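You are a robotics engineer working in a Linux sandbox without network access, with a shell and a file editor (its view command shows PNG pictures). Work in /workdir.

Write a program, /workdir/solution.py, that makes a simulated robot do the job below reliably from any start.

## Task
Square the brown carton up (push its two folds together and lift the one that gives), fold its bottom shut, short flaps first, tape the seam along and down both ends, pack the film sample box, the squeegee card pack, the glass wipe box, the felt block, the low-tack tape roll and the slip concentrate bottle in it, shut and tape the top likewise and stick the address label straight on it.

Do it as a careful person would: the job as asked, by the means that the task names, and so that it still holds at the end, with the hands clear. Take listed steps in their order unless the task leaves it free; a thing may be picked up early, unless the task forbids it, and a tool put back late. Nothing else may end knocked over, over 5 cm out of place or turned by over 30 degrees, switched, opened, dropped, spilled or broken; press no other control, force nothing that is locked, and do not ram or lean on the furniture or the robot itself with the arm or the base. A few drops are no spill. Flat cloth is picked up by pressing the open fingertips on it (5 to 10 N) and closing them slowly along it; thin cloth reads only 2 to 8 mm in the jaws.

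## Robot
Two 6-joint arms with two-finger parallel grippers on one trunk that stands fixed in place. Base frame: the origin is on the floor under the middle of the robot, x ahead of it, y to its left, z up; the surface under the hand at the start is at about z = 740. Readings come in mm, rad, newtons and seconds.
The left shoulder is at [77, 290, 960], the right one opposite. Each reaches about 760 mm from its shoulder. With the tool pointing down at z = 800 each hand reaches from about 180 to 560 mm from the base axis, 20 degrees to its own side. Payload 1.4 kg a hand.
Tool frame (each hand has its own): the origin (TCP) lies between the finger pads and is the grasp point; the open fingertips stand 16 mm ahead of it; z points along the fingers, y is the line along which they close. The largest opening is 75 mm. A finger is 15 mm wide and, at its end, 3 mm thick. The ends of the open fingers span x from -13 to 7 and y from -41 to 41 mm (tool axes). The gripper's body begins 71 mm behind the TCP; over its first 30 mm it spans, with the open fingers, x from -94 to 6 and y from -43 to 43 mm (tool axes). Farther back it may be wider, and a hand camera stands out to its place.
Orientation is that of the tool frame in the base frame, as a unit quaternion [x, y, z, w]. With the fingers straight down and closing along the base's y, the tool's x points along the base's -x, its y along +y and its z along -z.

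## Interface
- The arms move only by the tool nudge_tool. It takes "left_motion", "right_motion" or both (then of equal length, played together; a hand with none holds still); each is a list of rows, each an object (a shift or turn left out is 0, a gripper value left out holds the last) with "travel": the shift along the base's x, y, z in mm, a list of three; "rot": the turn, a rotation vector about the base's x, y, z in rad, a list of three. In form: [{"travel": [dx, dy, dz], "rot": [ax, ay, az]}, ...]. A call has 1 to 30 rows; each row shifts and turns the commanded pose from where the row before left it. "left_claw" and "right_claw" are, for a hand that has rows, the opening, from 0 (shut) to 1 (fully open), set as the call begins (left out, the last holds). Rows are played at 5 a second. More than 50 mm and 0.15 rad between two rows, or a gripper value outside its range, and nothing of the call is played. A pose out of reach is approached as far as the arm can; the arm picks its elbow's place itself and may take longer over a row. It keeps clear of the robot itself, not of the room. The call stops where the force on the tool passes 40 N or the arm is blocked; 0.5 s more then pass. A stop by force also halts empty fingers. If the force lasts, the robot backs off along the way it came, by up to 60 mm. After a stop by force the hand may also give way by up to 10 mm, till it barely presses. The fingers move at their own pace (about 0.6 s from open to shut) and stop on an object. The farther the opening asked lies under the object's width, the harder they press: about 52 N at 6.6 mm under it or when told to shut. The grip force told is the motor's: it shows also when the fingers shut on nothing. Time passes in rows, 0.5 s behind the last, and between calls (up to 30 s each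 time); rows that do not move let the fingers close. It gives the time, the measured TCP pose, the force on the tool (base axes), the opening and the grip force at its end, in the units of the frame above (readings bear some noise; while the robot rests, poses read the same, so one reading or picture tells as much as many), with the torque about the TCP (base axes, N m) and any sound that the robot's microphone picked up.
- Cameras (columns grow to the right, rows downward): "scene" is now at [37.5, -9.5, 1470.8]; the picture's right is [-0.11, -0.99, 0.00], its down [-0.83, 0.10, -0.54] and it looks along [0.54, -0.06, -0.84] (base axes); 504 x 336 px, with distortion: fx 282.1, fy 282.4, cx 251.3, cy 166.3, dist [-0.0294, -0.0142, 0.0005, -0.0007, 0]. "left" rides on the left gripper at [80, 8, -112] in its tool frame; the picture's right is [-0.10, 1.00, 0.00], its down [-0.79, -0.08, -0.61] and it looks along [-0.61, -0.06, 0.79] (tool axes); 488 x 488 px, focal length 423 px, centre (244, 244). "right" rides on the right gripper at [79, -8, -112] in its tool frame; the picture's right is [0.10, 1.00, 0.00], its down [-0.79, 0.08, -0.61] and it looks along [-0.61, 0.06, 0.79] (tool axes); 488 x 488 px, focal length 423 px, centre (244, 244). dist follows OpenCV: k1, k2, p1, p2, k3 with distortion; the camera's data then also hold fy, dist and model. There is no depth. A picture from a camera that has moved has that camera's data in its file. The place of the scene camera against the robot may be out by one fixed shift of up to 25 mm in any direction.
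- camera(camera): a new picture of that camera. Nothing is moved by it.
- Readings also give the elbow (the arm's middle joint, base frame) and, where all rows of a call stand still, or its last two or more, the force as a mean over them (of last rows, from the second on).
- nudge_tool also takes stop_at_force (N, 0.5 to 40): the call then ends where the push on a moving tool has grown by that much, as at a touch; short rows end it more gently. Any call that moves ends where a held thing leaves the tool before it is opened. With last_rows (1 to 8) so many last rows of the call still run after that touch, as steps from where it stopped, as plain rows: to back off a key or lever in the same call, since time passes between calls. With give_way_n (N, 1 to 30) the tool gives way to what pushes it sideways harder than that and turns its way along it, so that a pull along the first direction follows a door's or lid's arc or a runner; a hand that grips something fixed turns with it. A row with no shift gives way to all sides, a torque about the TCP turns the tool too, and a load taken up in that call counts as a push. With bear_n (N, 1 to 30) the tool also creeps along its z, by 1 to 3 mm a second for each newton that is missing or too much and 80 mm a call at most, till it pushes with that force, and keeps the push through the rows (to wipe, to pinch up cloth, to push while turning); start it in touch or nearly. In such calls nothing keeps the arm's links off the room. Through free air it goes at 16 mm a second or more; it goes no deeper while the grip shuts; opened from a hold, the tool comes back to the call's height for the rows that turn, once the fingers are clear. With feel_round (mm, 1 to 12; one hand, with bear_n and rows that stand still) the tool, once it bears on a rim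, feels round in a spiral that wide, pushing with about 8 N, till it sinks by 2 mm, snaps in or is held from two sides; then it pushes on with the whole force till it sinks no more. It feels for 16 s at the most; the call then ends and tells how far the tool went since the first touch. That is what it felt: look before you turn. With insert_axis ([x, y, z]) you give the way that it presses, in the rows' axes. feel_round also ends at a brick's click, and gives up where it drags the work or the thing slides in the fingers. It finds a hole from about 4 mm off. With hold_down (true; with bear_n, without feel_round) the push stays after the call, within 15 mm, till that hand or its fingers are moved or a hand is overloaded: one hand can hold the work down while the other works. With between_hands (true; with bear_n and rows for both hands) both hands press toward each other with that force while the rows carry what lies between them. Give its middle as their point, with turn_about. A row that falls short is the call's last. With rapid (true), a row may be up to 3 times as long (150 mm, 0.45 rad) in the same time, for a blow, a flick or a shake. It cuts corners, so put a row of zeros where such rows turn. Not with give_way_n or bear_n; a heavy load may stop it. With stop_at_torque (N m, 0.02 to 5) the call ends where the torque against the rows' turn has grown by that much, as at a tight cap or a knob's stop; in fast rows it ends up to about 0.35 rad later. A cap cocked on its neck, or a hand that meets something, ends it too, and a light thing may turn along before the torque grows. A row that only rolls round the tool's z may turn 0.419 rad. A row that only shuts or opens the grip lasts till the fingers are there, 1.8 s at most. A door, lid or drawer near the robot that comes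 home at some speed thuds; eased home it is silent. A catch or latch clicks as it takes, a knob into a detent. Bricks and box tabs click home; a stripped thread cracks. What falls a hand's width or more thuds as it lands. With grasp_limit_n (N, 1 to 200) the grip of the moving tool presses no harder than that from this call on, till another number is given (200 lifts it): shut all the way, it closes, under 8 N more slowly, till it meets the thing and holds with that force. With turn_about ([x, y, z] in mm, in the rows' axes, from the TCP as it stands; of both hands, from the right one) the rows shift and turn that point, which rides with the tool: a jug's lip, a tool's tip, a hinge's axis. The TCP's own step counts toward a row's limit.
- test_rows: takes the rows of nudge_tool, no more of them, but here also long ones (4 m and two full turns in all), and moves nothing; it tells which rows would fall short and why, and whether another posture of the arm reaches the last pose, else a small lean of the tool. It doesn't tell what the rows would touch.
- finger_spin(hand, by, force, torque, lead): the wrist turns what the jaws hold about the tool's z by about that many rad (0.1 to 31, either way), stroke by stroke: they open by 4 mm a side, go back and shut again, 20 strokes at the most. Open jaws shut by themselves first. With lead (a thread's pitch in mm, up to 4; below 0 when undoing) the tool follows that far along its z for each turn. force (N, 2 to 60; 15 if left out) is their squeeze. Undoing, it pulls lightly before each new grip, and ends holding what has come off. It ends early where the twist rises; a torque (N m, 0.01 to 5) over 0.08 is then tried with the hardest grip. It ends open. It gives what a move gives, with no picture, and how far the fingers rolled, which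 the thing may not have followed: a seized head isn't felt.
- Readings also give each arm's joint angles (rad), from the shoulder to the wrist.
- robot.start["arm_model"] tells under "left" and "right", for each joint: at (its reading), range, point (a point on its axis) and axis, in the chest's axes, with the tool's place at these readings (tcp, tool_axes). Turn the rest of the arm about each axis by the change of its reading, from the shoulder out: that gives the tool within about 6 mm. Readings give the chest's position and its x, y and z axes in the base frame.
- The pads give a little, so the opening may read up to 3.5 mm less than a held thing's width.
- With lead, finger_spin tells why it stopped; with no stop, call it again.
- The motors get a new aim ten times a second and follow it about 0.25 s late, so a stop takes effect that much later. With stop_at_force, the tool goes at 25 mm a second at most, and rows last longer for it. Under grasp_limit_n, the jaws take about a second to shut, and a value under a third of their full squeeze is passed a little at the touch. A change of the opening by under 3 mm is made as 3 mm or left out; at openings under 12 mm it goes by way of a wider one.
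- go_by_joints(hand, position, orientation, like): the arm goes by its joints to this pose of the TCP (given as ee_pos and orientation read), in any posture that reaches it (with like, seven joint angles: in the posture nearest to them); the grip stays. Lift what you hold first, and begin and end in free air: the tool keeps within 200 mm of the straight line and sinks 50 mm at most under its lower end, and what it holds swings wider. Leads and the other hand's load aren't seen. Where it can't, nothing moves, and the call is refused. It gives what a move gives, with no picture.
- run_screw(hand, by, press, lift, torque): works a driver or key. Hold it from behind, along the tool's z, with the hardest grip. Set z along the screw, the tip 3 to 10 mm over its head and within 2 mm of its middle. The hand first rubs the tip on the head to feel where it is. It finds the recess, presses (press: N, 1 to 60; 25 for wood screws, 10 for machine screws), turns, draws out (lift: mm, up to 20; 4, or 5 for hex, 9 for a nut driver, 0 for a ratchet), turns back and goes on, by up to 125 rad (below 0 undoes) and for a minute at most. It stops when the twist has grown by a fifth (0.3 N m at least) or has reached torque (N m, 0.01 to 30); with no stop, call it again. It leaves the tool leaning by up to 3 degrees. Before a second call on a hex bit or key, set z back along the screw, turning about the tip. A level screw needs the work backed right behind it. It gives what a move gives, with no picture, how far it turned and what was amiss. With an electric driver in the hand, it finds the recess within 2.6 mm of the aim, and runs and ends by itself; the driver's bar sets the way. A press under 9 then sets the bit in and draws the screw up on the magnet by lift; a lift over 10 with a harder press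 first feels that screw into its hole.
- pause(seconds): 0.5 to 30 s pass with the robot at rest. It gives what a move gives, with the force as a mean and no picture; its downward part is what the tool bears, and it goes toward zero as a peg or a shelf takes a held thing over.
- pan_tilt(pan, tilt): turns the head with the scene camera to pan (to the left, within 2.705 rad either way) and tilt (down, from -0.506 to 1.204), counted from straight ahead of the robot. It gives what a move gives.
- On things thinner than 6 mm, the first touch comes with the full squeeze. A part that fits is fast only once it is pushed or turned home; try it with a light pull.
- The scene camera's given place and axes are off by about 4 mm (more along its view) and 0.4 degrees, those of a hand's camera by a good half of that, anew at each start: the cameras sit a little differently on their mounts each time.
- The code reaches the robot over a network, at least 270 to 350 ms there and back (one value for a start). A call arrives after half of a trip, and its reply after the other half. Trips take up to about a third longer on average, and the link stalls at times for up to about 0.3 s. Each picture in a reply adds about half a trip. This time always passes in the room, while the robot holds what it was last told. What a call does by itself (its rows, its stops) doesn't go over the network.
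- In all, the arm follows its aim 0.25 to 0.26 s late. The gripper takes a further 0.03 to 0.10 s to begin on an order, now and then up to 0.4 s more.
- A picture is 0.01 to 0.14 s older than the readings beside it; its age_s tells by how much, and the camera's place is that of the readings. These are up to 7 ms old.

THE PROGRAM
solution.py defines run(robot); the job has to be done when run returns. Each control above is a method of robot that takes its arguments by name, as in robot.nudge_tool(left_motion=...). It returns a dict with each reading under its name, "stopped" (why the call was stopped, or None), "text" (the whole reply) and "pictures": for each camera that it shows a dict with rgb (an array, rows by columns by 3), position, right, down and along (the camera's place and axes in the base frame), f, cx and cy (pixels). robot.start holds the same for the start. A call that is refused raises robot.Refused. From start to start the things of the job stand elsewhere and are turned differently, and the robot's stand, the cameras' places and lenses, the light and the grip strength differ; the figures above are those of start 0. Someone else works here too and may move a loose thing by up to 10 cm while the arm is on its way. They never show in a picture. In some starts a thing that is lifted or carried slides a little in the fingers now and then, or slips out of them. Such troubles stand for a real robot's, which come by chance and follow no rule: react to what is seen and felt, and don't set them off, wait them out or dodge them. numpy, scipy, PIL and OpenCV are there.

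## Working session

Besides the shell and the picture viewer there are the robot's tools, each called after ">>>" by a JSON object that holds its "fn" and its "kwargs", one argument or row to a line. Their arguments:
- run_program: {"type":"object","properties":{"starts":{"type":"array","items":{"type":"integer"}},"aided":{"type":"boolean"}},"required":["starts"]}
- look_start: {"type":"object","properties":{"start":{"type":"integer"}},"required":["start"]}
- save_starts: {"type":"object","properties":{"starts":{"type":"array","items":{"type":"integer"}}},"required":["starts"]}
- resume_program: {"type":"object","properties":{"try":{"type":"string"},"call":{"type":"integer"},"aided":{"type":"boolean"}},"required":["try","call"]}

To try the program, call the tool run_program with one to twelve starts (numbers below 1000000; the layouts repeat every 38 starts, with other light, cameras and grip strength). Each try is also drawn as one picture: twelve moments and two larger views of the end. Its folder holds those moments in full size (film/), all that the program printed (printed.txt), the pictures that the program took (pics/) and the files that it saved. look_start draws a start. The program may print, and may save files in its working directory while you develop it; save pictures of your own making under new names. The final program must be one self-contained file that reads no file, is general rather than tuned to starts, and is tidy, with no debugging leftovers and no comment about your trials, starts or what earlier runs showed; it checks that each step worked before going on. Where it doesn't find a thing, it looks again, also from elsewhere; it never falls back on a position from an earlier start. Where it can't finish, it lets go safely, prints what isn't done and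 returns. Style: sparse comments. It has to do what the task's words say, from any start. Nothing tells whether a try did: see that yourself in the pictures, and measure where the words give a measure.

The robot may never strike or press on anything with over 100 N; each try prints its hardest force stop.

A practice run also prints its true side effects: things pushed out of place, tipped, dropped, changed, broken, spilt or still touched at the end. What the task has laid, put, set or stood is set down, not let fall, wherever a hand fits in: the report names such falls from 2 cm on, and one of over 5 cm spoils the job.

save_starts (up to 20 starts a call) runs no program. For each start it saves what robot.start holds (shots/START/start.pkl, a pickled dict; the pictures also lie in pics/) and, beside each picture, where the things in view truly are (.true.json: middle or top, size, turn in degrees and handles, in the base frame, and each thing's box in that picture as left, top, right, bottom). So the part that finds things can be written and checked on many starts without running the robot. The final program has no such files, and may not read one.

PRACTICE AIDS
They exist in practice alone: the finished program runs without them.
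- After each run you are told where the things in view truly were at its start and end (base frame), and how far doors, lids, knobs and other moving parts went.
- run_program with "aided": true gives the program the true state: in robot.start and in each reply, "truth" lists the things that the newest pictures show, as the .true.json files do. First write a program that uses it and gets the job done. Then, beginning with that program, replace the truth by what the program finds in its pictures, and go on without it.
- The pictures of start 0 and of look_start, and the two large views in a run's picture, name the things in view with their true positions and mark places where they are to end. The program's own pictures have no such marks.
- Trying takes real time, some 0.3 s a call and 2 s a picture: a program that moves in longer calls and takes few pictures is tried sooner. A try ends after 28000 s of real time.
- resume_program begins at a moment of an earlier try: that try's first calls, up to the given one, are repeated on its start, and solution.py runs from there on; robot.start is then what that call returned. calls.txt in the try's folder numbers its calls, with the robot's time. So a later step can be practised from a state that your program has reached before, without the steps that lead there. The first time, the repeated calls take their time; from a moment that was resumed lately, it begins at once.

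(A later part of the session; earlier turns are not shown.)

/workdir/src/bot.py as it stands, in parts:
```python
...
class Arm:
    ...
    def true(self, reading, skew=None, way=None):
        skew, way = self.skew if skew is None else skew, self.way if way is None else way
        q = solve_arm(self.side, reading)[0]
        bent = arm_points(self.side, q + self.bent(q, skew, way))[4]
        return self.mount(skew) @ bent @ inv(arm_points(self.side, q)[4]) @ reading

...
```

```bash
cd /workdir; cat src/fold.py src/dev.py; cat tools/mk.sh tools/dry.py
```

```text
# ---------------------------------------------------------------- folding

RIDGES = np.array([(-44, 12, -46), (-44, -12, -46), (4, 17, -46), (4, -17, -46)], float)


def pointed(point, R, contact=TIP):
    return pose(np.asarray(point, float) - R @ contact, R)


def leaning(heading, lean, roll=0.0):
    """Tool axes with the fingers leant from straight down towards a heading; the camera is on top at no roll."""
    d = vec(math.cos(heading), math.sin(heading), 0)
    return facing(d * math.sin(lean) - EZ * math.cos(lean), d * math.cos(lean) + EZ * math.sin(lean)) @ rot(EZ, roll)


def sole_path(C, heading, roll, angles):
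    """Poses that bear down on a flap's free edge with a flank of the shut fingers; heading 0 is tips inward."""
    toes = math.copysign(1, math.cos(heading))
    R = leaning(heading - math.pi / 2, rad(55), roll)
    ridges = RIDGES @ R.T
    rise = np.arctan2(ridges[:, 2], toes * ridges[:, 1])
    ridge = unit(RIDGES[np.argmin(rise)])
    reach = abs(math.cos(rise.min())) / max(abs((R @ ridge)[1]), 0.5)
    for angle in angles:
        slope = rad(np.interp(angle, (0, 15, 35), (16, 10, 0)))
        want = -toes * slope + rad(np.interp(angle, (60, 90, 105), (0, 20, 22 + 10 * (toes > 0))))
        radius, back = np.interp(angle, (60, 85), (FLAP, 58)), np.interp(angle, (60, 85), (28 * reach, 0))
        contact = TIP + ridge * back + vec(5 * np.sign(ridge[0]), 3 * np.sign(ridge[1]), -2) * min(back / 10, 1)
        T = pointed(rot(EX, rad(angle)) @ (0, BOARD, radius), rot(EX, toes * (want - rise.min())) @ R, contact)
        yield C @ T, contact, C[:3, :3] @ (0, -math.tan(slope), -1)


class Folding:
    def choose(self, options, what, least=0.0):
        """The best of (score, ...) options."""
        best = max(options, key=lambda o: o[0], default=None)
        if best is None or best[0] < least:
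            raise Trouble('found no way to ' + what + ('' if best is None else ' (%.0f)' % best[0]))
        print('   choose', what, [round(a, 2) if isinstance(a, float) else a for a in best if isinstance(a, (int, float, str))]) #DEV
        return best[1:]

    def aside(self, h):
        return pose((210, SIGN[h] * 470, 1010), facing((0.25, 0, -1), -EX))

    def alone(self, h, T, **how):
        """Bring one hand to T with the other out of its way."""
        b, o = self.bot, OTHER[h]
        near = b.gaps(h, b.posture(h, T), skip=[*b.solids, 'table'])[0] < 90
        b.travel(**{h: T}, **({o: self.aside(o)} if near else {}), **how)

    def stand_up(self, end, goals):
        """Pinch the upper flap at one end of the lying carton and stand the carton with that end up."""
        b, box = self.bot, self.box
        wall = max(LONG, key=lambda w: box.crease(w, end)[2, 3])

        def pinch(tilt, slant, along, side):
            return box.crease(wall, end, -tilt) @ pose((along, BOARD / 2, 55), facing((math.sin(slant), 0, -math.cos(slant)), side * EX))

        def way(start, goal):
            A, B = shifted(start, 40 * EZ), shifted(goal, 14 * EZ)
            return [shifted(blend(A, B, t), 30 * math.sin(math.pi * t) * EZ) for t in np.linspace(0, 1, 9)]

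        def options():
            for h, tilt, slant, along, side in itertools.product(SIDES, (15, 25), range(-60, 61, 15), (-40, 0, 40), (1, -1)):
                grip, held = pinch(rad(tilt), rad(slant), along, side), inv(box.pose) @ pinch(0, rad(slant), along, side)
                first = min(b.merit(h, [grip], skip=['carton', 'arm']), b.merit(h, [grip @ pose((0, 0, -55))], opening=60, skip=['arm']))
                for cost, goal in goals if first > 0 else []:
                    path = [T @ held for T in way(grip @ inv(held), goal)]
                    score = min(first, b.merit(h, path + [goal @ held @ pose((0, 0, -40))], skip=['carton', 'arm']))
                    yield score - 0.1 * (tilt - 15) - 0.03 * abs(along) - cost, h, tilt, slant, along, grip, held, path, goal
        h, *_, grip, held, path, goal = self.choose(options(), 'stand the carton up')
        arm = b.arm[h]
        self.alone(h, grip @ pose((0, 0, -55)), claw={h: 60})
        b.settle(h)
        b.move(**{h: grip}, speed=60)
        b.move(claw={h: 0}, rest=3)
        arm.load = (1.0, inv(held)[:3, 3])
        b.move(**{h: path}, speed=110, spin=0.45)
        b.move(**{h: shifted(goal, -6 * EZ) @ held}, speed=35)
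        arm.load = (0.0, np.zeros(3))
        b.move(claw={h: 30}, rest=2)
        b.move(**{h: goal @ held @ pose((0, 0, -40))}, speed=70)
        box.pose = goal
        self.survey()

    def press_flap(self, wall, end, angle, dwell=0.0, hands=SIDES):
        b, box = self.bot, self.box
        C = box.crease(wall, end)
        first = deg(box.flaps[wall, end])
        angles = np.linspace(first, angle, 10)
        rest = {'carton': box.solids(but=[(wall, end)] + [(w, end) for w in RIM if box.flaps[w, end] > rad(30)])}

        def options():
            for h, heading, roll in itertools.product(hands, (0, 20, -20, 180, 160, 200), range(-90, 91, 30)):
                steps = list(sole_path(C, rad(heading), rad(roll), angles))
                above = shifted(steps[0][0], 30 * EZ)
                score = b.merit(h, [above] + [T for T, _, _ in steps[::3]], skip=['arm'], opening=0, instead=rest)
                yield score - 10 * abs(math.sin(rad(heading))) - 0.04 * abs(roll), h, heading, roll, steps, above
        h, _, _, steps, above = self.choose(options(), 'fold the %s %s flap' % (wall, end), -8)
        self.alone(h, above, claw={h: 0})
        b.settle(h, within=2.5)
        b.move(**{h: steps[0][0]}, speed=50)
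        force = 5.0 if wall in SHORT else 7.0
        for i in (1, 4, 7):
            b.arm[h].contact = steps[i + 1][1]
            b.move(**{h: [T for T, _, _ in steps[i:i + 3]]}, press={h: force * steps[i + 2][2]}, speed=45)
            self.note('press') #DEV
            force = float(np.clip(b.push(h)[2] + 1, 4, 14))
        if dwell:
            b.pause(dwell)
        b.move(**{h: [T for T, _, _ in steps[-2:3:-1]] + [shifted(steps[4][0], 35 * EZ)]}, press={h: np.zeros(3)}, speed=90)
        b.arm[h].contact = TIP
        box.flaps[wall, end] = rad(0.55 * angle)
        self.survey()

    def break_crease(self, wall, end, depth, gap, dwell=0.0):
        """With a finger each side of the wall, bend the flap well past level so that it stays down."""
        b, box = self.bot, self.box
        C = box.crease(wall, end)

        def options():
            for h, side, lean in itertools.product(SIDES, (1, -1), range(-45, 46, 5)):
                R = facing((math.sin(rad(lean)), 0, -math.cos(rad(lean))), side * EX)
                poses = [C @ pointed((0.5 * depth * math.tan(rad(lean)), -15, z), R) for z in (65, 20, 0, -depth)]
                rest = {'carton': [box.flap(w, end) for w in LONG]}
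                score = min(b.merit(h, poses, skip=['carton', 'arm'], opening=60), b.merit(h, poses, skip=['arm'], opening=60, instead=rest) + 8)
                yield score - 0.1 * abs(lean), h, lean, poses
        h, _, (above, touch, level, deep) = self.choose(options(), 'set the %s %s flap' % (wall, end))
        self.alone(h, above, claw={h: 60})
        b.settle(h, within=2)
        b.move(**{h: [touch, level]}, press={h: -7 * EZ}, speed=50)
        self.note('level') #DEV
        b.move(**{h: deep}, press={h: -6 * EZ}, speed=40)
        self.note('deep') #DEV
        b.move(claw={h: gap}, press={h: -4 * EZ}, rest=2)
        self.note('squeezed') #DEV
        if dwell:
            b.pause(dwell)
        b.move(claw={h: 60}, rest=2)
        b.move(**{h: [level, above]}, press={h: np.zeros(3)}, speed=90)
        box.flaps[wall, end] = rad(90)
        self.survey()


import time, json, sys, pickle
np.set_printoptions(precision=1, suppress=True, linewidth=200)
T0 = time.time()
QUIET = [False]
def _log(self, hands):
    L = self.last
    for h in hands:
        if QUIET[0]: break
        T = self.at(h); a = self.aim(h)
        print('  [%.1f] %s p%s e%s r%s F%s w%.1f' % (L['time_s'], h[0], T[:3, 3].round(0).astype(int), (T[:3, 3] - a[:3, 3]).round(1), np.degrees(rotvec(T @ inv(a))).round(0).astype(int), self.push(h), L[h + '_width']))
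    extra = [l for l in L['text'].split('\n') if not any(l.startswith(k) for k in ('time_s', 'left_', 'right_', 'chest', 'head pan', 'left joints', 'right joints'))]
    extra = [l for l in extra if l and not l.startswith('stops so far')]
    if L['stopped'] or extra: print('   >> [%.1f]' % L['time_s'], ' / '.join(extra)[:300])
Bot.log = _log
def things(r):
    t = r.get('truth') or []
    t = t['things'] if isinstance(t, dict) else t
    return {x['name']: x for x in t}
def snap(b, cam='scene', note='', show='carton'):
    r = b.robot.camera(camera=cam)
    T = things(r); o = []
    for n, x in T.items():
        if any(k in n for k in show.split(',')) and 'inside' not in n:
            n = n.replace('brown carton ', '').replace(' flap', '').replace('bottom', 'B').replace('top', 'T')
            if 'now' in x: o.append('%s %d' % (n, x['now']) + (' c%s' % [int(a) for a in x['centre']] if 'wall' in n else ''))
            else: o.append('%s %s y%d t%d' % (n, [int(a) for a in x['centre']], x['yaw'], x['tilt']))
    print('SNAP', cam, note, 'wall %.0f' % (time.time() - T0), '; '.join(o))
    return r
NCALL = [0]
class Counted:
    def __init__(s, r): s.r = r; s.start = r.start; s.Refused = r.Refused
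    def __getattr__(s, n):
        f = getattr(s.r, n)
        def g(**k):
            NCALL[0] += 1
            return f(**k)
        return g
def devbot(robot, start=None):
    import os
    robot = Counted(robot)
    b = Bot(robot); S = robot.start
    if robot.start['time_s'] > 0:
        import glob
        c = []
        for f in glob.glob('/workdir/ck/%s_*.pkl' % start):
            t, x = map(float, os.path.basename(f)[:-4].split('_')[1:3])
            if -0.3 < S['time_s'] - t < 1.6 and abs(x - S['left_ee_pos'][0]) < 1.5: c.append((-os.path.getmtime(f), f))
        key = min(c)[1][9:]
        b.arm, b.memo = pickle.load(open('/workdir/' + key, 'rb'))
        b.arm = {h: Arm.__new__(Arm) for h in SIDES} if False else {h: _arm(d) for h, d in b.arm.items()}
    else:
        b.memo = {}
        S = pickle.load(open('/workdir/v/skew.pkl', 'rb'))
        for h in SIDES:
            b.arm[h].skew = S[str(start), h]; b.resync(h)
    b.start = start; b.solids = b.memo.setdefault('solids', {})
    return b
def _arm(d):
    a = Arm.__new__(Arm); a.opening, a.holds = 0.0, np.zeros((0, 4)); a.__dict__.update(d); return a
def ck(b, note=''):
    L = b.last
    pickle.dump(({h: a.__dict__ for h, a in b.arm.items()}, b.memo), open('/workdir/ck/%s_%.1f_%.1f.pkl' % (b.start, L['time_s'], L['left_ee_pos'][0]), 'wb'))
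    print('CK', note, L['time_s'], 'call +%d' % NCALL[0])
def tip(p, R): return pose(np.asarray(p, float) - R @ vec(0, 0, 16), R)
def live(b, keys='wall'):
    T = things(b.last); o = []
    for n, x in T.items():
        if any(k in n for k in keys.split(',')) and 'inside' not in n:
            n = n.replace('brown carton ', '').replace(' flap', '').replace('bottom', 'B').replace('top', 'T')
            if 'now' in x: o.append('%s %d' % (n, x['now']) + (' c%s' % [int(a) for a in x['centre']] if 'wall' in n else ''))
            else: o.append('%s %s y%d t%d' % (n, [int(a) for a in x['centre']], x['yaw'], x['tilt']))
    return '; '.join(o)
def true_carton(r):
    T = things(r); i = T['brown carton inside']
    return i
CAM = {'left': pose((80, 8, -112), np.column_stack([unit([-0.10, 1, 0]), unit(np.cross([-0.61, -0.06, 0.79], [-0.10, 1, 0])), unit([-0.61, -0.06, 0.79])])),
       'right': pose((79, -8, -112), np.column_stack([unit([0.10, 1, 0]), unit(np.cross([-0.61, 0.06, 0.79], [0.10, 1, 0])), unit([-0.61, 0.06, 0.79])]))}
def look(h, target, d, dist, up):
    """tool pose so that the camera looks along d at target; 'up' = where picture top points"""
    d = unit(d); y = -unit(np.asarray(up, float) - d * np.dot(up, d)); C = pose(np.asarray(target, float) - d * dist, np.column_stack([np.cross(y, d), y, d]))
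    U, _, V = np.linalg.svd(CAM[h][:3, :3])
    return C @ turned(np.eye(4), EX, rad(-6)) @ inv(pose(CAM[h][:3, 3], U @ V))
def save_view(b, h, name):
    r = b.robot.camera(camera=h); p = dict(r['pictures'][h]); v = View(p)
    if h in SIDES: P = b.at(h) @ inv(b.reading(h)) @ v.pose @ small(b.arm[h].skew[16:22])
    else: P = v.pose
    pickle.dump((p, P, {k: b.at(k) for k in SIDES}, things(r)), open(name + '.pkl', 'wb'))
    return r
def gun_true(r):
    g = [x for n, x in things(r).items() if 'gun' in n]
    return pose(g[0]['centre'], rot(EZ, rad(g[0]['yaw']))) if g else None
def gunpose(B, s, z, lam):
    x = vec(-math.sin(lam), 0, -math.cos(lam)); y = vec(-math.cos(lam), 0, math.sin(lam)); R = np.column_stack([x, y, np.cross(x, y)])
    return B @ pose(vec(s, 0, z) - R @ vec(142, -50, 0), R)
def extra(b):
    return [l for l in b.last['text'].split('\n') if not any(l.startswith(k) for k in ('time_s', 'left_', 'right_', 'chest', 'head pan', 'left joints', 'right joints'))]
def box_true(r):
    """box frame: x to right wall, z to top, y to front wall; shear angle"""
    T = things(r); w = [x['now'] for n, x in T.items() if n.endswith(('left wall', 'right wall'))] + [180 - x['now'] for n, x in T.items() if n.endswith('back wall')]
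    th = rad(np.mean(w)) if w else rad(90); c, s = 75 * math.cos(th), 75 * math.sin(th)
    M = dict(front=(-c, s + 1.75), back=(c, -s - 1.75), left=(-111.75, 0), right=(111.75, 0)); P = []; Q = []
    for n, x in T.items():
        k = n.split()[2:]
        if n == 'brown carton': P.append((*M['front'], 0)); Q.append(x['centre'])
        elif n.startswith('brown') and k[-1] == 'wall': P.append((*M[k[0]], 0)); Q.append(x['centre'])
        elif n.startswith('brown') and k[-1] == 'flap':
            P.append((*M[k[0]], (50.5 if k[0] in ('front', 'back') else 46.8) * (1 if k[1] == 'top' else -1))); Q.append(x['pivot'])
    if len(P) < 3: return None, th
    P, Q = np.array(P), np.array(Q); U, S, V = np.linalg.svd((Q - Q.mean(0)).T @ (P - P.mean(0)))
    R = U @ np.diag([1, 1, np.linalg.det(U @ V)]) @ V
    return pose(Q.mean(0) - R @ P.mean(0), R), th
def boxline(b, r=None):
    r = r or b.last; B, th = box_true(r)
    f = ' '.join('%s%s%d' % (n.split()[2][0].upper(), n.split()[3][0], x['now']) for n, x in sorted(things(r).items(), key=lambda a: a[0].split()[::-1]) if n.endswith('flap') and abs(x['now']) >= 2)
    if B is None: return 'nobox ' + f
    return 'box %d,%d,%d yaw%.0f%s sh%.0f %s' % (*B[:3, 3], deg(math.atan2(B[1, 0], B[0, 0])), (' z%.2f,%.2f,%.2f' % tuple(B[:3, 2])) * int(abs(B[2, 2]) < 0.9995), deg(th), f)
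def state(b, note=''):
    print(note, '%.0fs' % b.last['time_s'], boxline(b), '|', ' '.join('%s e%d,%d,%d F%d,%d,%d' % (h[0], *b.error(h).round(), *b.push(h).round()) for h in SIDES), b.last['stopped'] or '')
def scene(b):
    r = b.robot.camera(camera='scene'); b.last = {**b.last, 'truth': r.get('truth')}; return r

def true_world(b, start=None):
    T = {}
    for c in ('scene', 'left', 'right'): T.update({x['name']: x for x in json.load(open('/workdir/shots/%d/pics/000_%s.true.json' % (b.start, c)))['things']})
    T.update(things(b.last))
    for n, x in T.items():
        if 'size' in x and 'centre' in x and not n.startswith('brown'):
            b.solids[n] = [(pose(x['centre'], rot(EZ, rad(x['yaw']))), vec(*x['size']) / 2)]
    if b.start == 15:
        b.solids['poster'] = [block(np.eye(4), (720, -180, 740), (950, 240, 1010))]
        b.solids.setdefault('label feeder', [block(pose((656, -285, 777)), (-85, -60, -37), (60, 60, 40))])
        b.solids.setdefault('red tape gun', [(pose((475, -390, 769)), vec(160, 70, 29))])
    see_box(b)
def see_box(b):
    B, th = box_true(b.last)
    if B is not None:
        T = things(b.last); A = b.memo.setdefault('flaps', {})
        A.update({tuple(n.split()[2:4]): rad(x['now']) for n, x in T.items() if n.endswith('flap')})
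        c = Carton(B, th); c.flaps.update(A); b.solids['carton'] = c.solids()
    return B, th

class DevJob(*[c for n, c in list(globals().items()) if n in ('Folding', 'Taping', 'Turning', 'Packing')]):
    def __init__(s, robot, start):
        s.fake = type(robot).__name__ == 'Fake'; QUIET[0] = True
        s.bot = b = robot.bot() if s.fake else devbot(robot, start); s.box = b.memo.get('box')
        if s.box is not None: c = Carton(None, 0); c.__dict__.update(s.box); s.box = c
        if not s.fake:
            scene(b)
            if 'poster' not in b.solids: true_world(b)
            if s.box is None: s.box = Carton(*box_true(b.last))
        s.survey()
    def survey(s):
        b = s.bot
        if not s.fake:
            scene(b); B, th = box_true(b.last)
            if B is not None: s.box.pose, s.box.shear = B, th
            s.box.flaps.update({tuple(n.split()[2:4]): rad(x['now']) for n, x in things(b.last).items() if n.endswith('flap')})
            state(b, 'survey')
        b.solids['carton'] = s.box.solids()
    def note(s, t):
        if not s.fake: scene(s.bot); state(s.bot, t)
    def ck(s, t=''):
        s.bot.memo['box'] = dict(s.box.__dict__)
        if not s.fake: ck(s.bot, t)
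#!/bin/bash
# mk.sh exp.py : dev build
cd /workdir; cat $(cat src/ORDER) src/dev.py "$@" > solution.py; python3 -m py_compile solution.py
"""dry.py CKFILE|lying : run solution.py against a kinematic fake"""
import sys,glob,os
exec(open('/workdir/solution.py').read())
class Fake:
    fake=True; Refused=RuntimeError
    def __init__(s): s.start=pickle.load(open('/workdir/shots/15/start.pkl','rb')); s.t=0; s.n=0
    def bot(s):
        b=Bot(s); b.start=15; s.b=b
        f=sys.argv[1] if len(sys.argv)>1 else max(glob.glob('/workdir/ck/*'),key=os.path.getmtime)
        A,b.memo=pickle.load(open(f,'rb')); b.arm={h:_arm(d) for h,d in A.items()}; b.solids=b.memo.setdefault('solids',{})
        if 'poster' not in b.solids:
            b.last={**b.last,'truth':[]}; true_world(b); b.memo['box']=dict(Carton(pose((448,-29,818),rot(EZ,rad(-2))@np.column_stack([-EY,-EZ,EX])),rad(84)).__dict__)
        b.last=s.reply(0); return b
    def reply(s,dt):
        s.t+=dt; s.n+=1; r={**s.start,'time_s':s.t,'stopped':None,'text':''}
        for h,a in s.b.arm.items():
            T=arm_points(h,a.joints(a.aim)[0])[4]; r[h+'_ee_pos']=T[:3,3]; r[h+'_orientation']=Rotation.from_matrix(T[:3,:3]).as_quat(); r[h+'_width']=a.opening
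        return r
    def nudge_tool(s,**k): return s.reply(0.9+0.2*len(k.get('left_motion') or k['right_motion']))
    def pause(s,seconds): return s.reply(seconds)
    def camera(s,**k): return {**s.reply(0.4),'truth':[]}
F=Fake(); t=time.time(); run(F); print('dry: %d calls, %.0f s sim, %.1f s cpu'%(F.n,F.t,time.time()-t))
```

```bash
cd /workdir; cat exp/g2.py exp/g3.py exp/f3.py; cat tools/lib.py tools/last.sh tools/mont.py; ls runs/032_start15 runs/032_start15/film
```

```text
def run(robot):
    b=devbot(robot,15)
    D=facing(-EZ,-EX)
    b.swing(right=pose((390,-420,870),D),left=pose((200,480,1000),D),claw={'right':55,'left':0})
    b.move(right=pose((400,-420,850),D),rest=20)
    r=snap(b,'right',show='gun'); G=gun_true(r)
    N=pose((-68,-19,-6),facing(-EZ,-EX))
    b.move(right=shifted(G@N,(0,0,55))); b.settle('right')
    r=snap(b,'right',show='gun'); G=gun_true(r)
    b.move(right=shifted(G@N,(0,0,55))); b.settle('right')
    b.move(right=G@N,speed=80); b.settle('right',within=2,tries=1)
    b.move(claw={'right':0},rest=5); print(b.last['text'])
    snap(b,'right',show='gun')
    b.move(right=shifted(G@N,(0,0,40)),speed=50,rest=5); print(b.last['text'])
    snap(b,'right',show='gun')
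    b.arm['right'].load=(3.5,apply(inv(N),(20,0,0)))
    G2=turned(G,EZ,rad(50),apply(G,(38,9,0))); G2=shifted(G2,(-50,-30,0))
    b.move(right=shifted(G2@N,(0,0,30)),speed=100,rest=2)
    snap(b,'right',show='gun')
    b.move(right=G2@N,speed=40); b.arm['right'].load=(0,np.zeros(3)); b.move(right=G2@N,rest=2); print(live(b,'gun'))
    b.move(claw={'right':55},rest=3); print(live(b,'gun'))
    b.move(right=shifted(G2@N,(0,0,70)))
    r=snap(b,'right',show='gun'); G2=gun_true(r)
    Fl=pose((-50,-19,-6),facing(-EZ,EX))
    b.swing(right=shifted(G2@Fl,(0,0,70))); b.settle('right')
    snap(b,'right',show='gun')
    b.move(right=G2@Fl,speed=80); b.settle('right',within=2,tries=1)
    b.move(claw={'right':0},rest=5)
    b.arm['right'].load=(3.5,apply(inv(Fl),(20,0,0)))
    b.move(right=shifted(G2@Fl,(0,0,60)),speed=60,rest=3); print(b.last['text'])
    snap(b,'right',show='gun'); snap(b,show='gun')
    b.memo['Fl']=Fl
    ck(b,'gun')
def run(robot):
    b=devbot(robot,15); Fl=b.memo['Fl']; A=b.arm['right']; QUIET[0]=True
    A.load=(4.3,apply(inv(Fl),(20,0,0))); A.contact=apply(inv(Fl),(142,-50,0))
    B=pose((440,-120,752),rot(EZ,rad(100)))
    def P(s,z,l): return gunpose(B,s,z+12,rad(l))@Fl
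    def rep(n):
        c=apply(inv(B)@b.at('right'),A.contact); g=[x for k,x in things(b.last).items() if 'gun' in k or k=='brown carton' or 'ape' in k and 'roll' not in k]
        print(n,'roller',c,'F',b.push('right'),'read',b.last['right_contact_force'],'w',b.width('right'),[(x['name'][-8:],x['centre'],x['yaw'],x['tilt']) for x in g],extra(b))
    RL=facing([0.15,-0.45,-0.9],EY)
    b.move(right=shifted(b.aim('right'),(0,0,150)))
    b.swing(right=P(-60,60,10),left=tip((520,125,800),RL),speed=150,spin=0.6); b.settle(*SIDES)
    b.move(left=tip((520,125,748),RL),speed=50); b.move(press={'left':(0,0,-15)},least=3)
    r=snap(b,show='gun'); r=snap(b,'left',show='gun'); print(list(things(r)))
    b.move(right=P(-60,8,10),speed=50); b.settle('right'); rep('above'); ck(b,'above')
    b.move(right=P(-60,0,10),speed=20); rep('touch')
    b.move(press={'right':(0,0,-6)},least=4); rep('press')
    snap(b,'left',show='xx')
    for s in (-40,-20,10,40,70):
        b.move(right=P(s,0,10),speed=30); rep(s)
    snap(b,'left',show='xx'); r=snap(b,show='xx'); print(list(things(r)))
    ck(b,'drawn')
    b.move(press={'right':(0,0,0)},least=3)
    for z in (10,30):
        b.move(right=P(70+z,z,10),speed=30); rep(z)
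    snap(b,'left',show='xx')
    for l in (-10,-25,-40,-55):
        b.move(right=P(100,35,l),speed=60); rep(l)
        snap(b,'left',show='xx')
    snap(b)
def run(robot):
    j=DevJob(robot,15); b=j.bot
    for w in LONG: j.press_flap(w,'bottom',92,dwell=10)
    j.ck('long')
exec(''.join(open('/workdir/'+f).read() for f in open('/workdir/src/ORDER').read().split())+open('/workdir/src/dev.py').read())
from PIL import Image, ImageDraw
def tile(ims,cols,out):
    h=max(i.shape[0] for i in ims); w=max(i.shape[1] for i in ims)
    W=np.zeros((h*((len(ims)+cols-1)//cols),w*cols,3),np.uint8)
    for k,i in enumerate(ims):
        if i.ndim==2: i=np.dstack([i]*3)
        W[(k//cols)*h:(k//cols)*h+i.shape[0],(k%cols)*w:(k%cols)*w+i.shape[1]]=np.clip(i,0,255)
    Image.fromarray(W).save(out)
def draw(v,segs,s=1,col=(0,255,0),im=None,camera=None):
    if im is None: im=cv2.resize(v.rgb.astype(np.uint8),None,fx=s,fy=s,interpolation=cv2.INTER_CUBIC)
    for a,b in segs:
        p=(v.project(np.linspace(a,b,8),camera)+0.5)*s-0.5
        cv2.polylines(im,[np.round(np.clip(p,-5000,5000)*16).astype(np.int32)],False,col,1,cv2.LINE_AA,4)
    return im
def loadpic(path):
    d=json.load(open(path[:-4]+'.json')); d['rgb']=np.array(Image.open(path).convert('RGB')); return d
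def loadview(f):
    p,P,at,T=pickle.load(open(f,'rb')); v=View(p); v.pose=P; v.at=at; v.T=T; return v
def ortho(v,F,xr,yr,s=3):
    """picture rectified on the plane z=0 of F; x up, y left"""
    X,Y=np.meshgrid(np.arange(xr[1],xr[0],-1/s),np.arange(yr[1],yr[0],-1/s),indexing='ij')
    p=v.project(apply(F,np.stack([X,Y,0*X],-1))); im=sample(v.rgb,p); im[~v.inside(p,0)]=0
    im=np.ascontiguousarray((255*(np.clip(im,0,255)/255)**0.6).astype(np.uint8))
    for x in range(int(math.ceil(xr[0]/20))*20,int(xr[1]),20):
        r=min(int((xr[1]-x)*s),im.shape[0]-1); im[r,::4]=(0,255,0); cv2.putText(im,str(x),(2,r),0,0.35,(0,255,255))
    for y in range(int(math.ceil(yr[0]/20))*20,int(yr[1]),20):
        c=min(int((yr[1]-y)*s),im.shape[1]-1); im[::4,c]=(0,255,0); cv2.putText(im,str(y),(c,10),0,0.35,(0,255,255))
    return im
def tri(obs):
    A=np.zeros((3,3));B=np.zeros(3)
    for v,p in obs:
        d=unit(v.rays(np.array(p,float))); M=np.eye(3)-np.outer(d,d); A+=M; B+=M@v.pose[:3,3]
    x=np.linalg.solve(A,B); return x,[round(norm(v.project(x)-p),1) for v,p in obs]
class FakeRobot:
    start=pickle.load(open('/workdir/shots/15/start.pkl','rb'))
    def nudge_tool(s,**k): return {**s.start,'stopped':None,'text':''}
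def fake():
    b=Bot(FakeRobot()); QUIET[0]=True; b.memo={}; b.start=15
    for h in SIDES: b.arm[h].aim=pose((200,SIGN[h]*480,1000),facing(-EZ,-EX))
    return b
#!/bin/bash
# last.sh scale cols [glob] : montage of the newest run's pictures -> v/a.png
cd /workdir; R=$(ls -d runs/* | tail -1); python3 tools/mont.py v/a.png $1 $2 $(ls $R/pics/${3:-*}.png | grep -v '/000_'); echo $R
import sys
from PIL import Image, ImageDraw
# mont.py out scale cols files...   (file may end in :r to rotate 180)
out=sys.argv[1]; s=float(sys.argv[2]); cols=int(sys.argv[3]); ims=[]
for f in sys.argv[4:]:
    r=f.endswith(':r'); f=f[:-2] if r else f
    im=Image.open(f).convert('RGB')
    if r: im=im.rotate(180)
    im=im.resize((int(im.width*s),int(im.height*s)),Image.BICUBIC)
    ImageDraw.Draw(im).text((3,3),f.split('/')[-1][:-4],fill=(255,255,0)); ims.append(im)
w=max(i.width for i in ims); h=max(i.height for i in ims)
W=Image.new('RGB',(w*cols,h*((len(ims)+cols-1)//cols)))
for k,i in enumerate(ims): W.paste(i,((k%cols)*w,(k//cols)*h))
W.save(out)
runs/032_start15:
calls.txt
film
film.png
pics
printed.txt
solution.py

runs/032_start15/film:
00_126s.png
01_153s.png
02_196s.png
03_207s.png
04_252s.png
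05_272s.png
06_273s.png
07_286s.png
08_303s.png
09_308s.png
10_314s.png
11_328s.png
```

```bash
cd /workdir; python3 - <<'E'
import json
d=json.load(open('shots/15/pics/000_scene.true.json'))
for t in d['things']:
    print({k:v for k,v in t.items() if k!='box'})
print({k:v for k,v in d.items() if k!='things'})
E
```

```text
{'name': 'brown carton', 'centre': [445.0, 35.0, 742.0], 'size': [220.0, 101.0, 4.0], 'yaw': -90.0, 'tilt': 0, 'foot_top_z': [740.0, 743.0]}
{'name': 'film sample box', 'centre': [599.0, 401.0, 758.0], 'size': [140.0, 36.0, 36.0], 'yaw': -113.0, 'tilt': 0, 'foot_top_z': [740.0, 776.0]}
{'name': 'brown carton inside', 'top': [400.0, 35.0, 818.0], 'size': [208.0, 138.0], 'yaw': -90.0}
{'name': 'squeegee card pack', 'centre': [481.0, 327.0, 749.0], 'size': [88.0, 54.0, 18.0], 'yaw': 11.0, 'tilt': 0, 'foot_top_z': [740.0, 758.0]}
{'name': 'glass wipe box', 'centre': [629.0, 127.0, 754.0], 'size': [70.0, 48.0, 28.0], 'yaw': 49.0, 'tilt': 0, 'foot_top_z': [740.0, 768.0]}
{'name': 'felt block', 'centre': [365.0, 252.0, 752.0], 'size': [70.0, 36.0, 24.0], 'yaw': 155.0, 'tilt': 0, 'foot_top_z': [740.0, 764.0]}
{'name': 'low-tack tape roll', 'centre': [314.0, 398.0, 749.0], 'size': [52.0, 52.0, 19.0], 'yaw': 112.0, 'tilt': 0, 'foot_top_z': [740.0, 759.0]}
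{'name': 'slip concentrate bottle', 'centre': [697.0, 279.0, 775.0], 'size': [34.0, 34.0, 71.0], 'yaw': -142.0, 'tilt': 0, 'foot_top_z': [740.0, 811.0]}
{'name': 'brown carton left bottom flap', 'centre': [360.0, 70.0, 748.0], 'handles': [[330.0, 46.0, 749.0]], 'moves': 'turns', 'axis': [0.0, -1.0, 0.03], 'pivot': [398.0, 70.0, 748.0], 'now': 0.0, 'shut_open': [90.0, 0.0]}
{'name': 'brown carton back bottom flap', 'centre': [356.0, -115.0, 751.0], 'handles': [[326.0, -151.0, 751.0]], 'moves': 'turns', 'axis': [0.0, -1.0, 0.0], 'pivot': [394.0, -115.0, 751.0], 'now': 0.0, 'shut_open': [90.0, 0.0]}
{'name': 'brown carton front bottom flap', 'centre': [356.0, 35.0, 742.0], 'handles': [[326.0, 71.0, 742.0]], 'moves': 'turns', 'axis': [0.0, 1.0, 0.0], 'pivot': [394.0, 35.0, 742.0], 'now': 0.0, 'shut_open': [90.0, 0.0]}
{'name': 'brown carton left wall', 'centre': [445.0, 70.0, 748.0], 'moves': 'turns', 'axis': [-1.0, 0.0, 0.0], 'pivot': [445.0, -5.0, 749.0], 'now': 2.0, 'shut_open': [90.0, 0.0]}
{'name': 'brown carton back wall', 'centre': [445.0, -115.0, 751.0], 'moves': 'turns', 'axis': [-1.0, 0.0, 0.0], 'pivot': [445.0, -225.0, 749.0], 'now': 178.0, 'shut_open': [90.0, 0.0]}
{'name': 'brown carton left top flap', 'centre': [530.0, 70.0, 748.0], 'handles': [[560.0, 70.0, 748.0]], 'moves': 'turns', 'axis': [0.0, 1.0, -0.03], 'pivot': [492.0, 70.0, 748.0], 'now': 0.0, 'shut_open': [90.0, 0.0]}
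{'name': 'brown carton front top flap', 'centre': [534.0, 35.0, 742.0], 'handles': [[564.0, 35.0, 742.0]], 'moves': 'turns', 'axis': [0.0, -1.0, 0.0], 'pivot': [496.0, 35.0, 742.0], 'now': 0.0, 'shut_open': [90.0, 0.0]}
{'name': 'brown carton back top flap', 'centre': [534.0, -115.0, 751.0], 'handles': [[564.0, -115.0, 751.0]], 'moves': 'turns', 'axis': [0.0, 1.0, 0.0], 'pivot': [496.0, -115.0, 751.0], 'now': 0.0, 'shut_open': [90.0, 0.0]}
{'time_s': 0.0}
```

```bash
cd /workdir; cat runs/032_start15/printed.txt | tail -20; ls runs/032_start15/pics | tail -3; ls runs/014_start15/pics runs/015*/pics 2>/dev/null | head -40; ls v
```

```text
survey 272s box 387,-9,866 yaw-75 sh87 Bb-4 Lb85 Rb97 | l e0,-3,-1 F0,0,0 r e-4,-1,-8 F0,0,-1 
   choose fold the front bottom flap [21.65, 'left', 0, -30]
press 283s box 401,-7,866 yaw-75 sh88 Bb-4 Fb14 Lb85 Rb86 Bt6 Ft-2 | l e-4,-3,7 F-3,-1,10 r e-4,3,-6 F0,0,-2 
press 285s box 369,-9,866 yaw-74 sh89 Bb-4 Fb86 Lb89 Rb89 Ft4 | l e-5,1,-32 F3,-1,4 r e-4,3,-6 F0,0,-2 
press 288s box 340,-19,866 yaw-73 sh89 Bb-4 Fb89 Lb89 Rb89 Ft2 | l e-4,5,-9 F1,0,3 r e-4,3,-6 F0,0,-2 
survey 302s box 370,-10,866 yaw-73 sh88 Bb-4 Fb52 Lb88 Rb86 | l e0,1,-4 F1,0,-1 r e-4,4,-6 F0,0,-2 
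   choose fold the back bottom flap [14.53, 'left', 180, -30]
press 308s box 355,-14,866 yaw-73 sh88 Bb10 Fb52 Lb88 Rb86 Bt-2 | l e6,2,7 F3,0,7 r e-4,4,-6 F0,0,-2 
press 311s box 364,-12,866 yaw-73 sh89 Bb59 Fb59 Rb88 | l e-2,0,2 F-1,-1,10 r e-4,4,-6 F0,0,-2 
press 313s box 358,-14,866 yaw-73 sh89 Bb90 Fb79 Lb90 Rb90 Ft3 | l e6,5,5 F1,1,12 r e-4,4,-6 F0,0,-2 
survey 327s box 367,-11,866 yaw-73 sh89 Bb53 Fb52 Lb88 Rb88 | l e-1,-1,-6 F1,0,-2 r e-4,4,-6 F0,0,-2 
CK long 327.1 call +24
183_scene.png
186_scene.json
186_scene.png
runs/014_start15/pics:
000_left.json
000_left.png
000_right.json
000_right.png
000_scene.json
000_scene.png
004_right.json
004_right.png
009_right.json
009_right.png
019_right.json
019_right.png
022_right.json
022_right.png
024_right.json
024_right.png
031_right.json
031_right.png
035_right.json
035_right.png
041_right.json
041_right.png
042_scene.json
042_scene.png

runs/015_start15/pics:
052_scene.json
052_scene.png
053_left.json
053_left.png
058_left.json
058_left.png
065_left.json
065_left.png
066_scene.json
066_scene.png
070_left.json
070_left.png
073_left.json
a.png
b.png
calres.pkl
skew.pkl
```

View /workdir/runs/032_start15/film/11_328s.png

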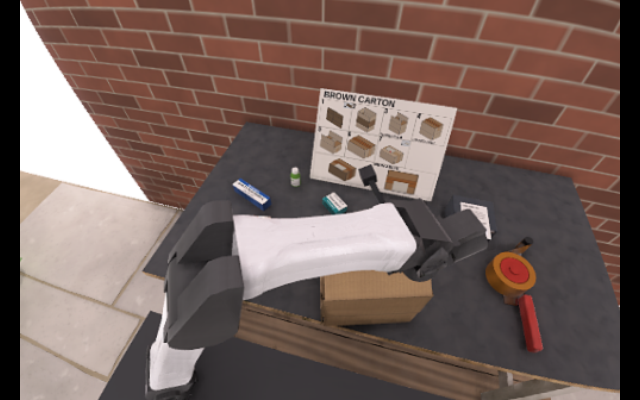

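```bash
cd /workdir; rm -f v/a.png; python3 tools/mont.py v/a.png 1 3 runs/014_start15/pics/{004,009,035}_right.png runs/015_start15/pics/{053,065,070}_left.png; ls runs/015_start15/pics/*.png runs/016*/pics/*.png runs/017*/pics/*.png
```

```text
runs/015_start15/pics/052_scene.png
runs/015_start15/pics/053_left.png
runs/015_start15/pics/058_left.png
runs/015_start15/pics/065_left.png
runs/015_start15/pics/066_scene.png
runs/015_start15/pics/070_left.png
runs/015_start15/pics/073_left.png
runs/015_start15/pics/075_left.png
runs/015_start15/pics/078_left.png
runs/015_start15/pics/080_left.png
runs/015_start15/pics/081_scene.png
runs/016_start15/pics/062_left.png
runs/016_start15/pics/071_left.png
runs/016_start15/pics/080_left.png
runs/016_start15/pics/089_left.png
runs/016_start15/pics/098_left.png
runs/016_start15/pics/099_scene.png
runs/017_start15/pics/051_scene.png
runs/017_start15/pics/063_scene.png
runs/017_start15/pics/069_scene.png
runs/017_start15/pics/074_scene.png
runs/017_start15/pics/076_scene.png
```

View /workdir/v/a.png

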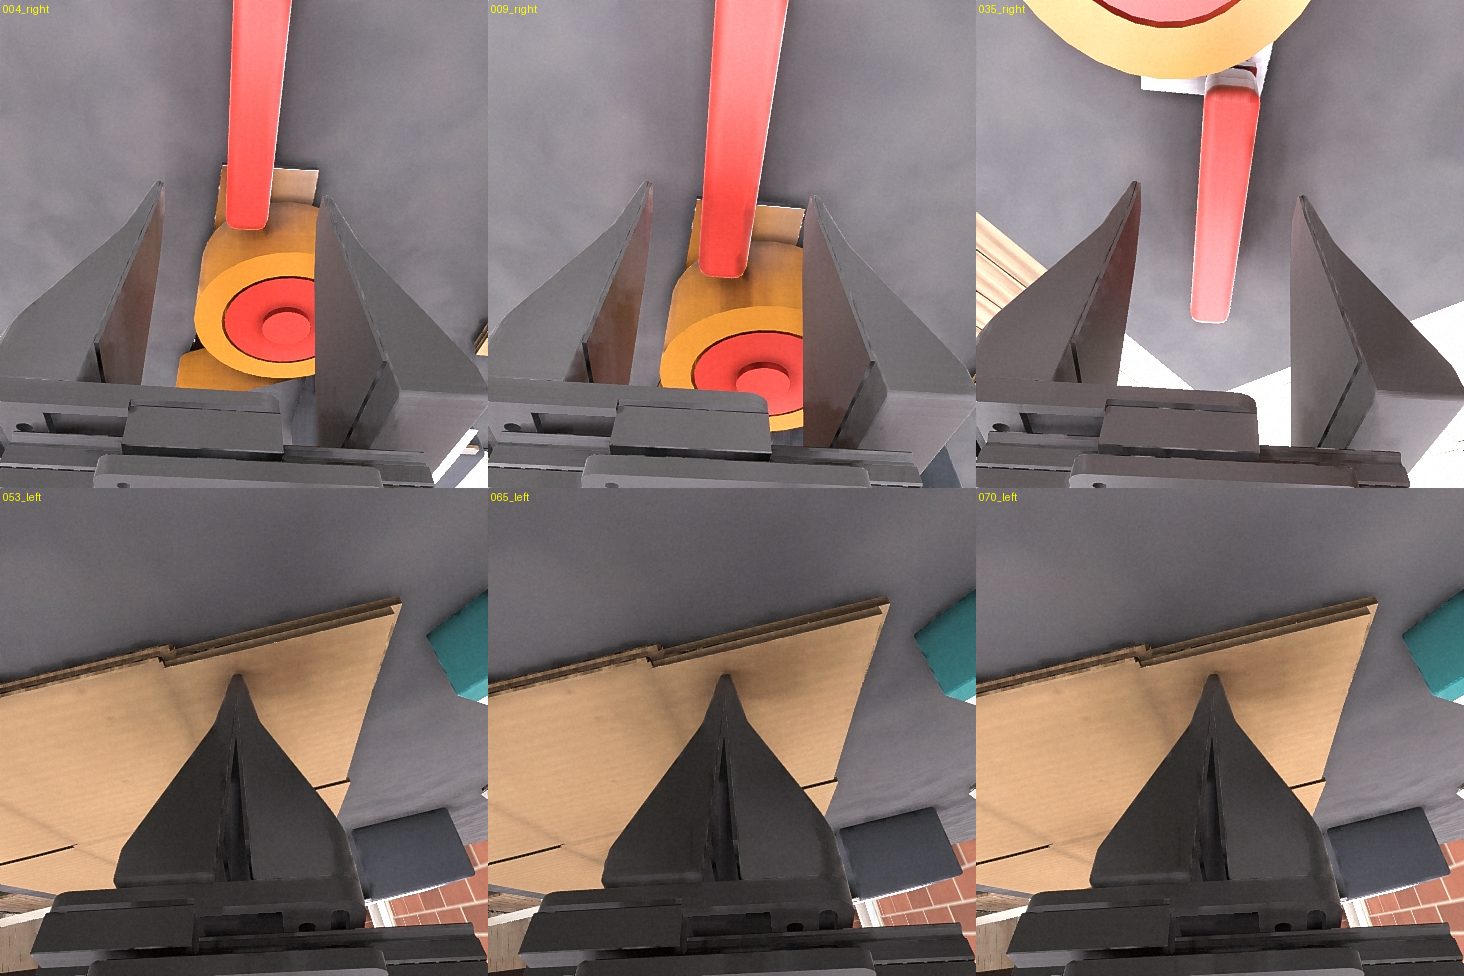

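```bash
cd /workdir; cat exp/g1.py; ls runs/012*/pics/*.png runs/013*/pics/*.png runs/01[23]*/*.pkl
```

```text
def run(robot):
    b=devbot(robot,15); QUIET[0]=True
    b.swing(right=look('right',(450,-400,770),(0,0,-1),330,-EX),left=pose((200,480,1000),facing(-EZ,-EX)))
    r=save_view(b,'right','v0'); g=[x for n,x in things(r).items() if 'gun' in n]; print(g)
    c=vec(*g[0]['centre']); 
    for k,(t,d,dist,up) in enumerate([(c+(100,0,0),(0,0,-1),220,-EX),(c+(-80,0,0),(0,0,-1),220,-EX),(c+(110,0,0),(0.3,0.6,-0.7),220,-EY),(c+(110,0,0),(0.3,-0.6,-0.7),220,EY),(c+(-60,0,0),(0.3,0.6,-0.7),220,-EY),(c+(120,0,0),(-0.3,0,-1),200,-EX)]):
        T=look('right',t,d,dist,up); print(k,T[:3,3],b.arm['right'].joints(T)[1])
        if b.arm['right'].joints(T)[1]<0.02: continue
        b.swing(right=T,rest=2); save_view(b,'right','v%d'%(k+1))
runs/012_start15/pics/050_scene.png
runs/012_start15/pics/076_scene.png
runs/013_start15/pics/000_left.png
runs/013_start15/pics/000_right.png
runs/013_start15/pics/000_scene.png
runs/013_start15/pics/002_right.png
runs/013_start15/pics/005_right.png
runs/013_start15/pics/009_right.png
runs/013_start15/pics/013_right.png
runs/013_start15/v0.pkl
runs/013_start15/v3.pkl
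runs/013_start15/v4.pkl
runs/013_start15/v5.pkl
```

```bash
cd /workdir; rm -f v/a.png; python3 tools/mont.py v/a.png 1.3 2 runs/013_start15/pics/{002,005,009,013}_right.png
```

```text
(no output)
```

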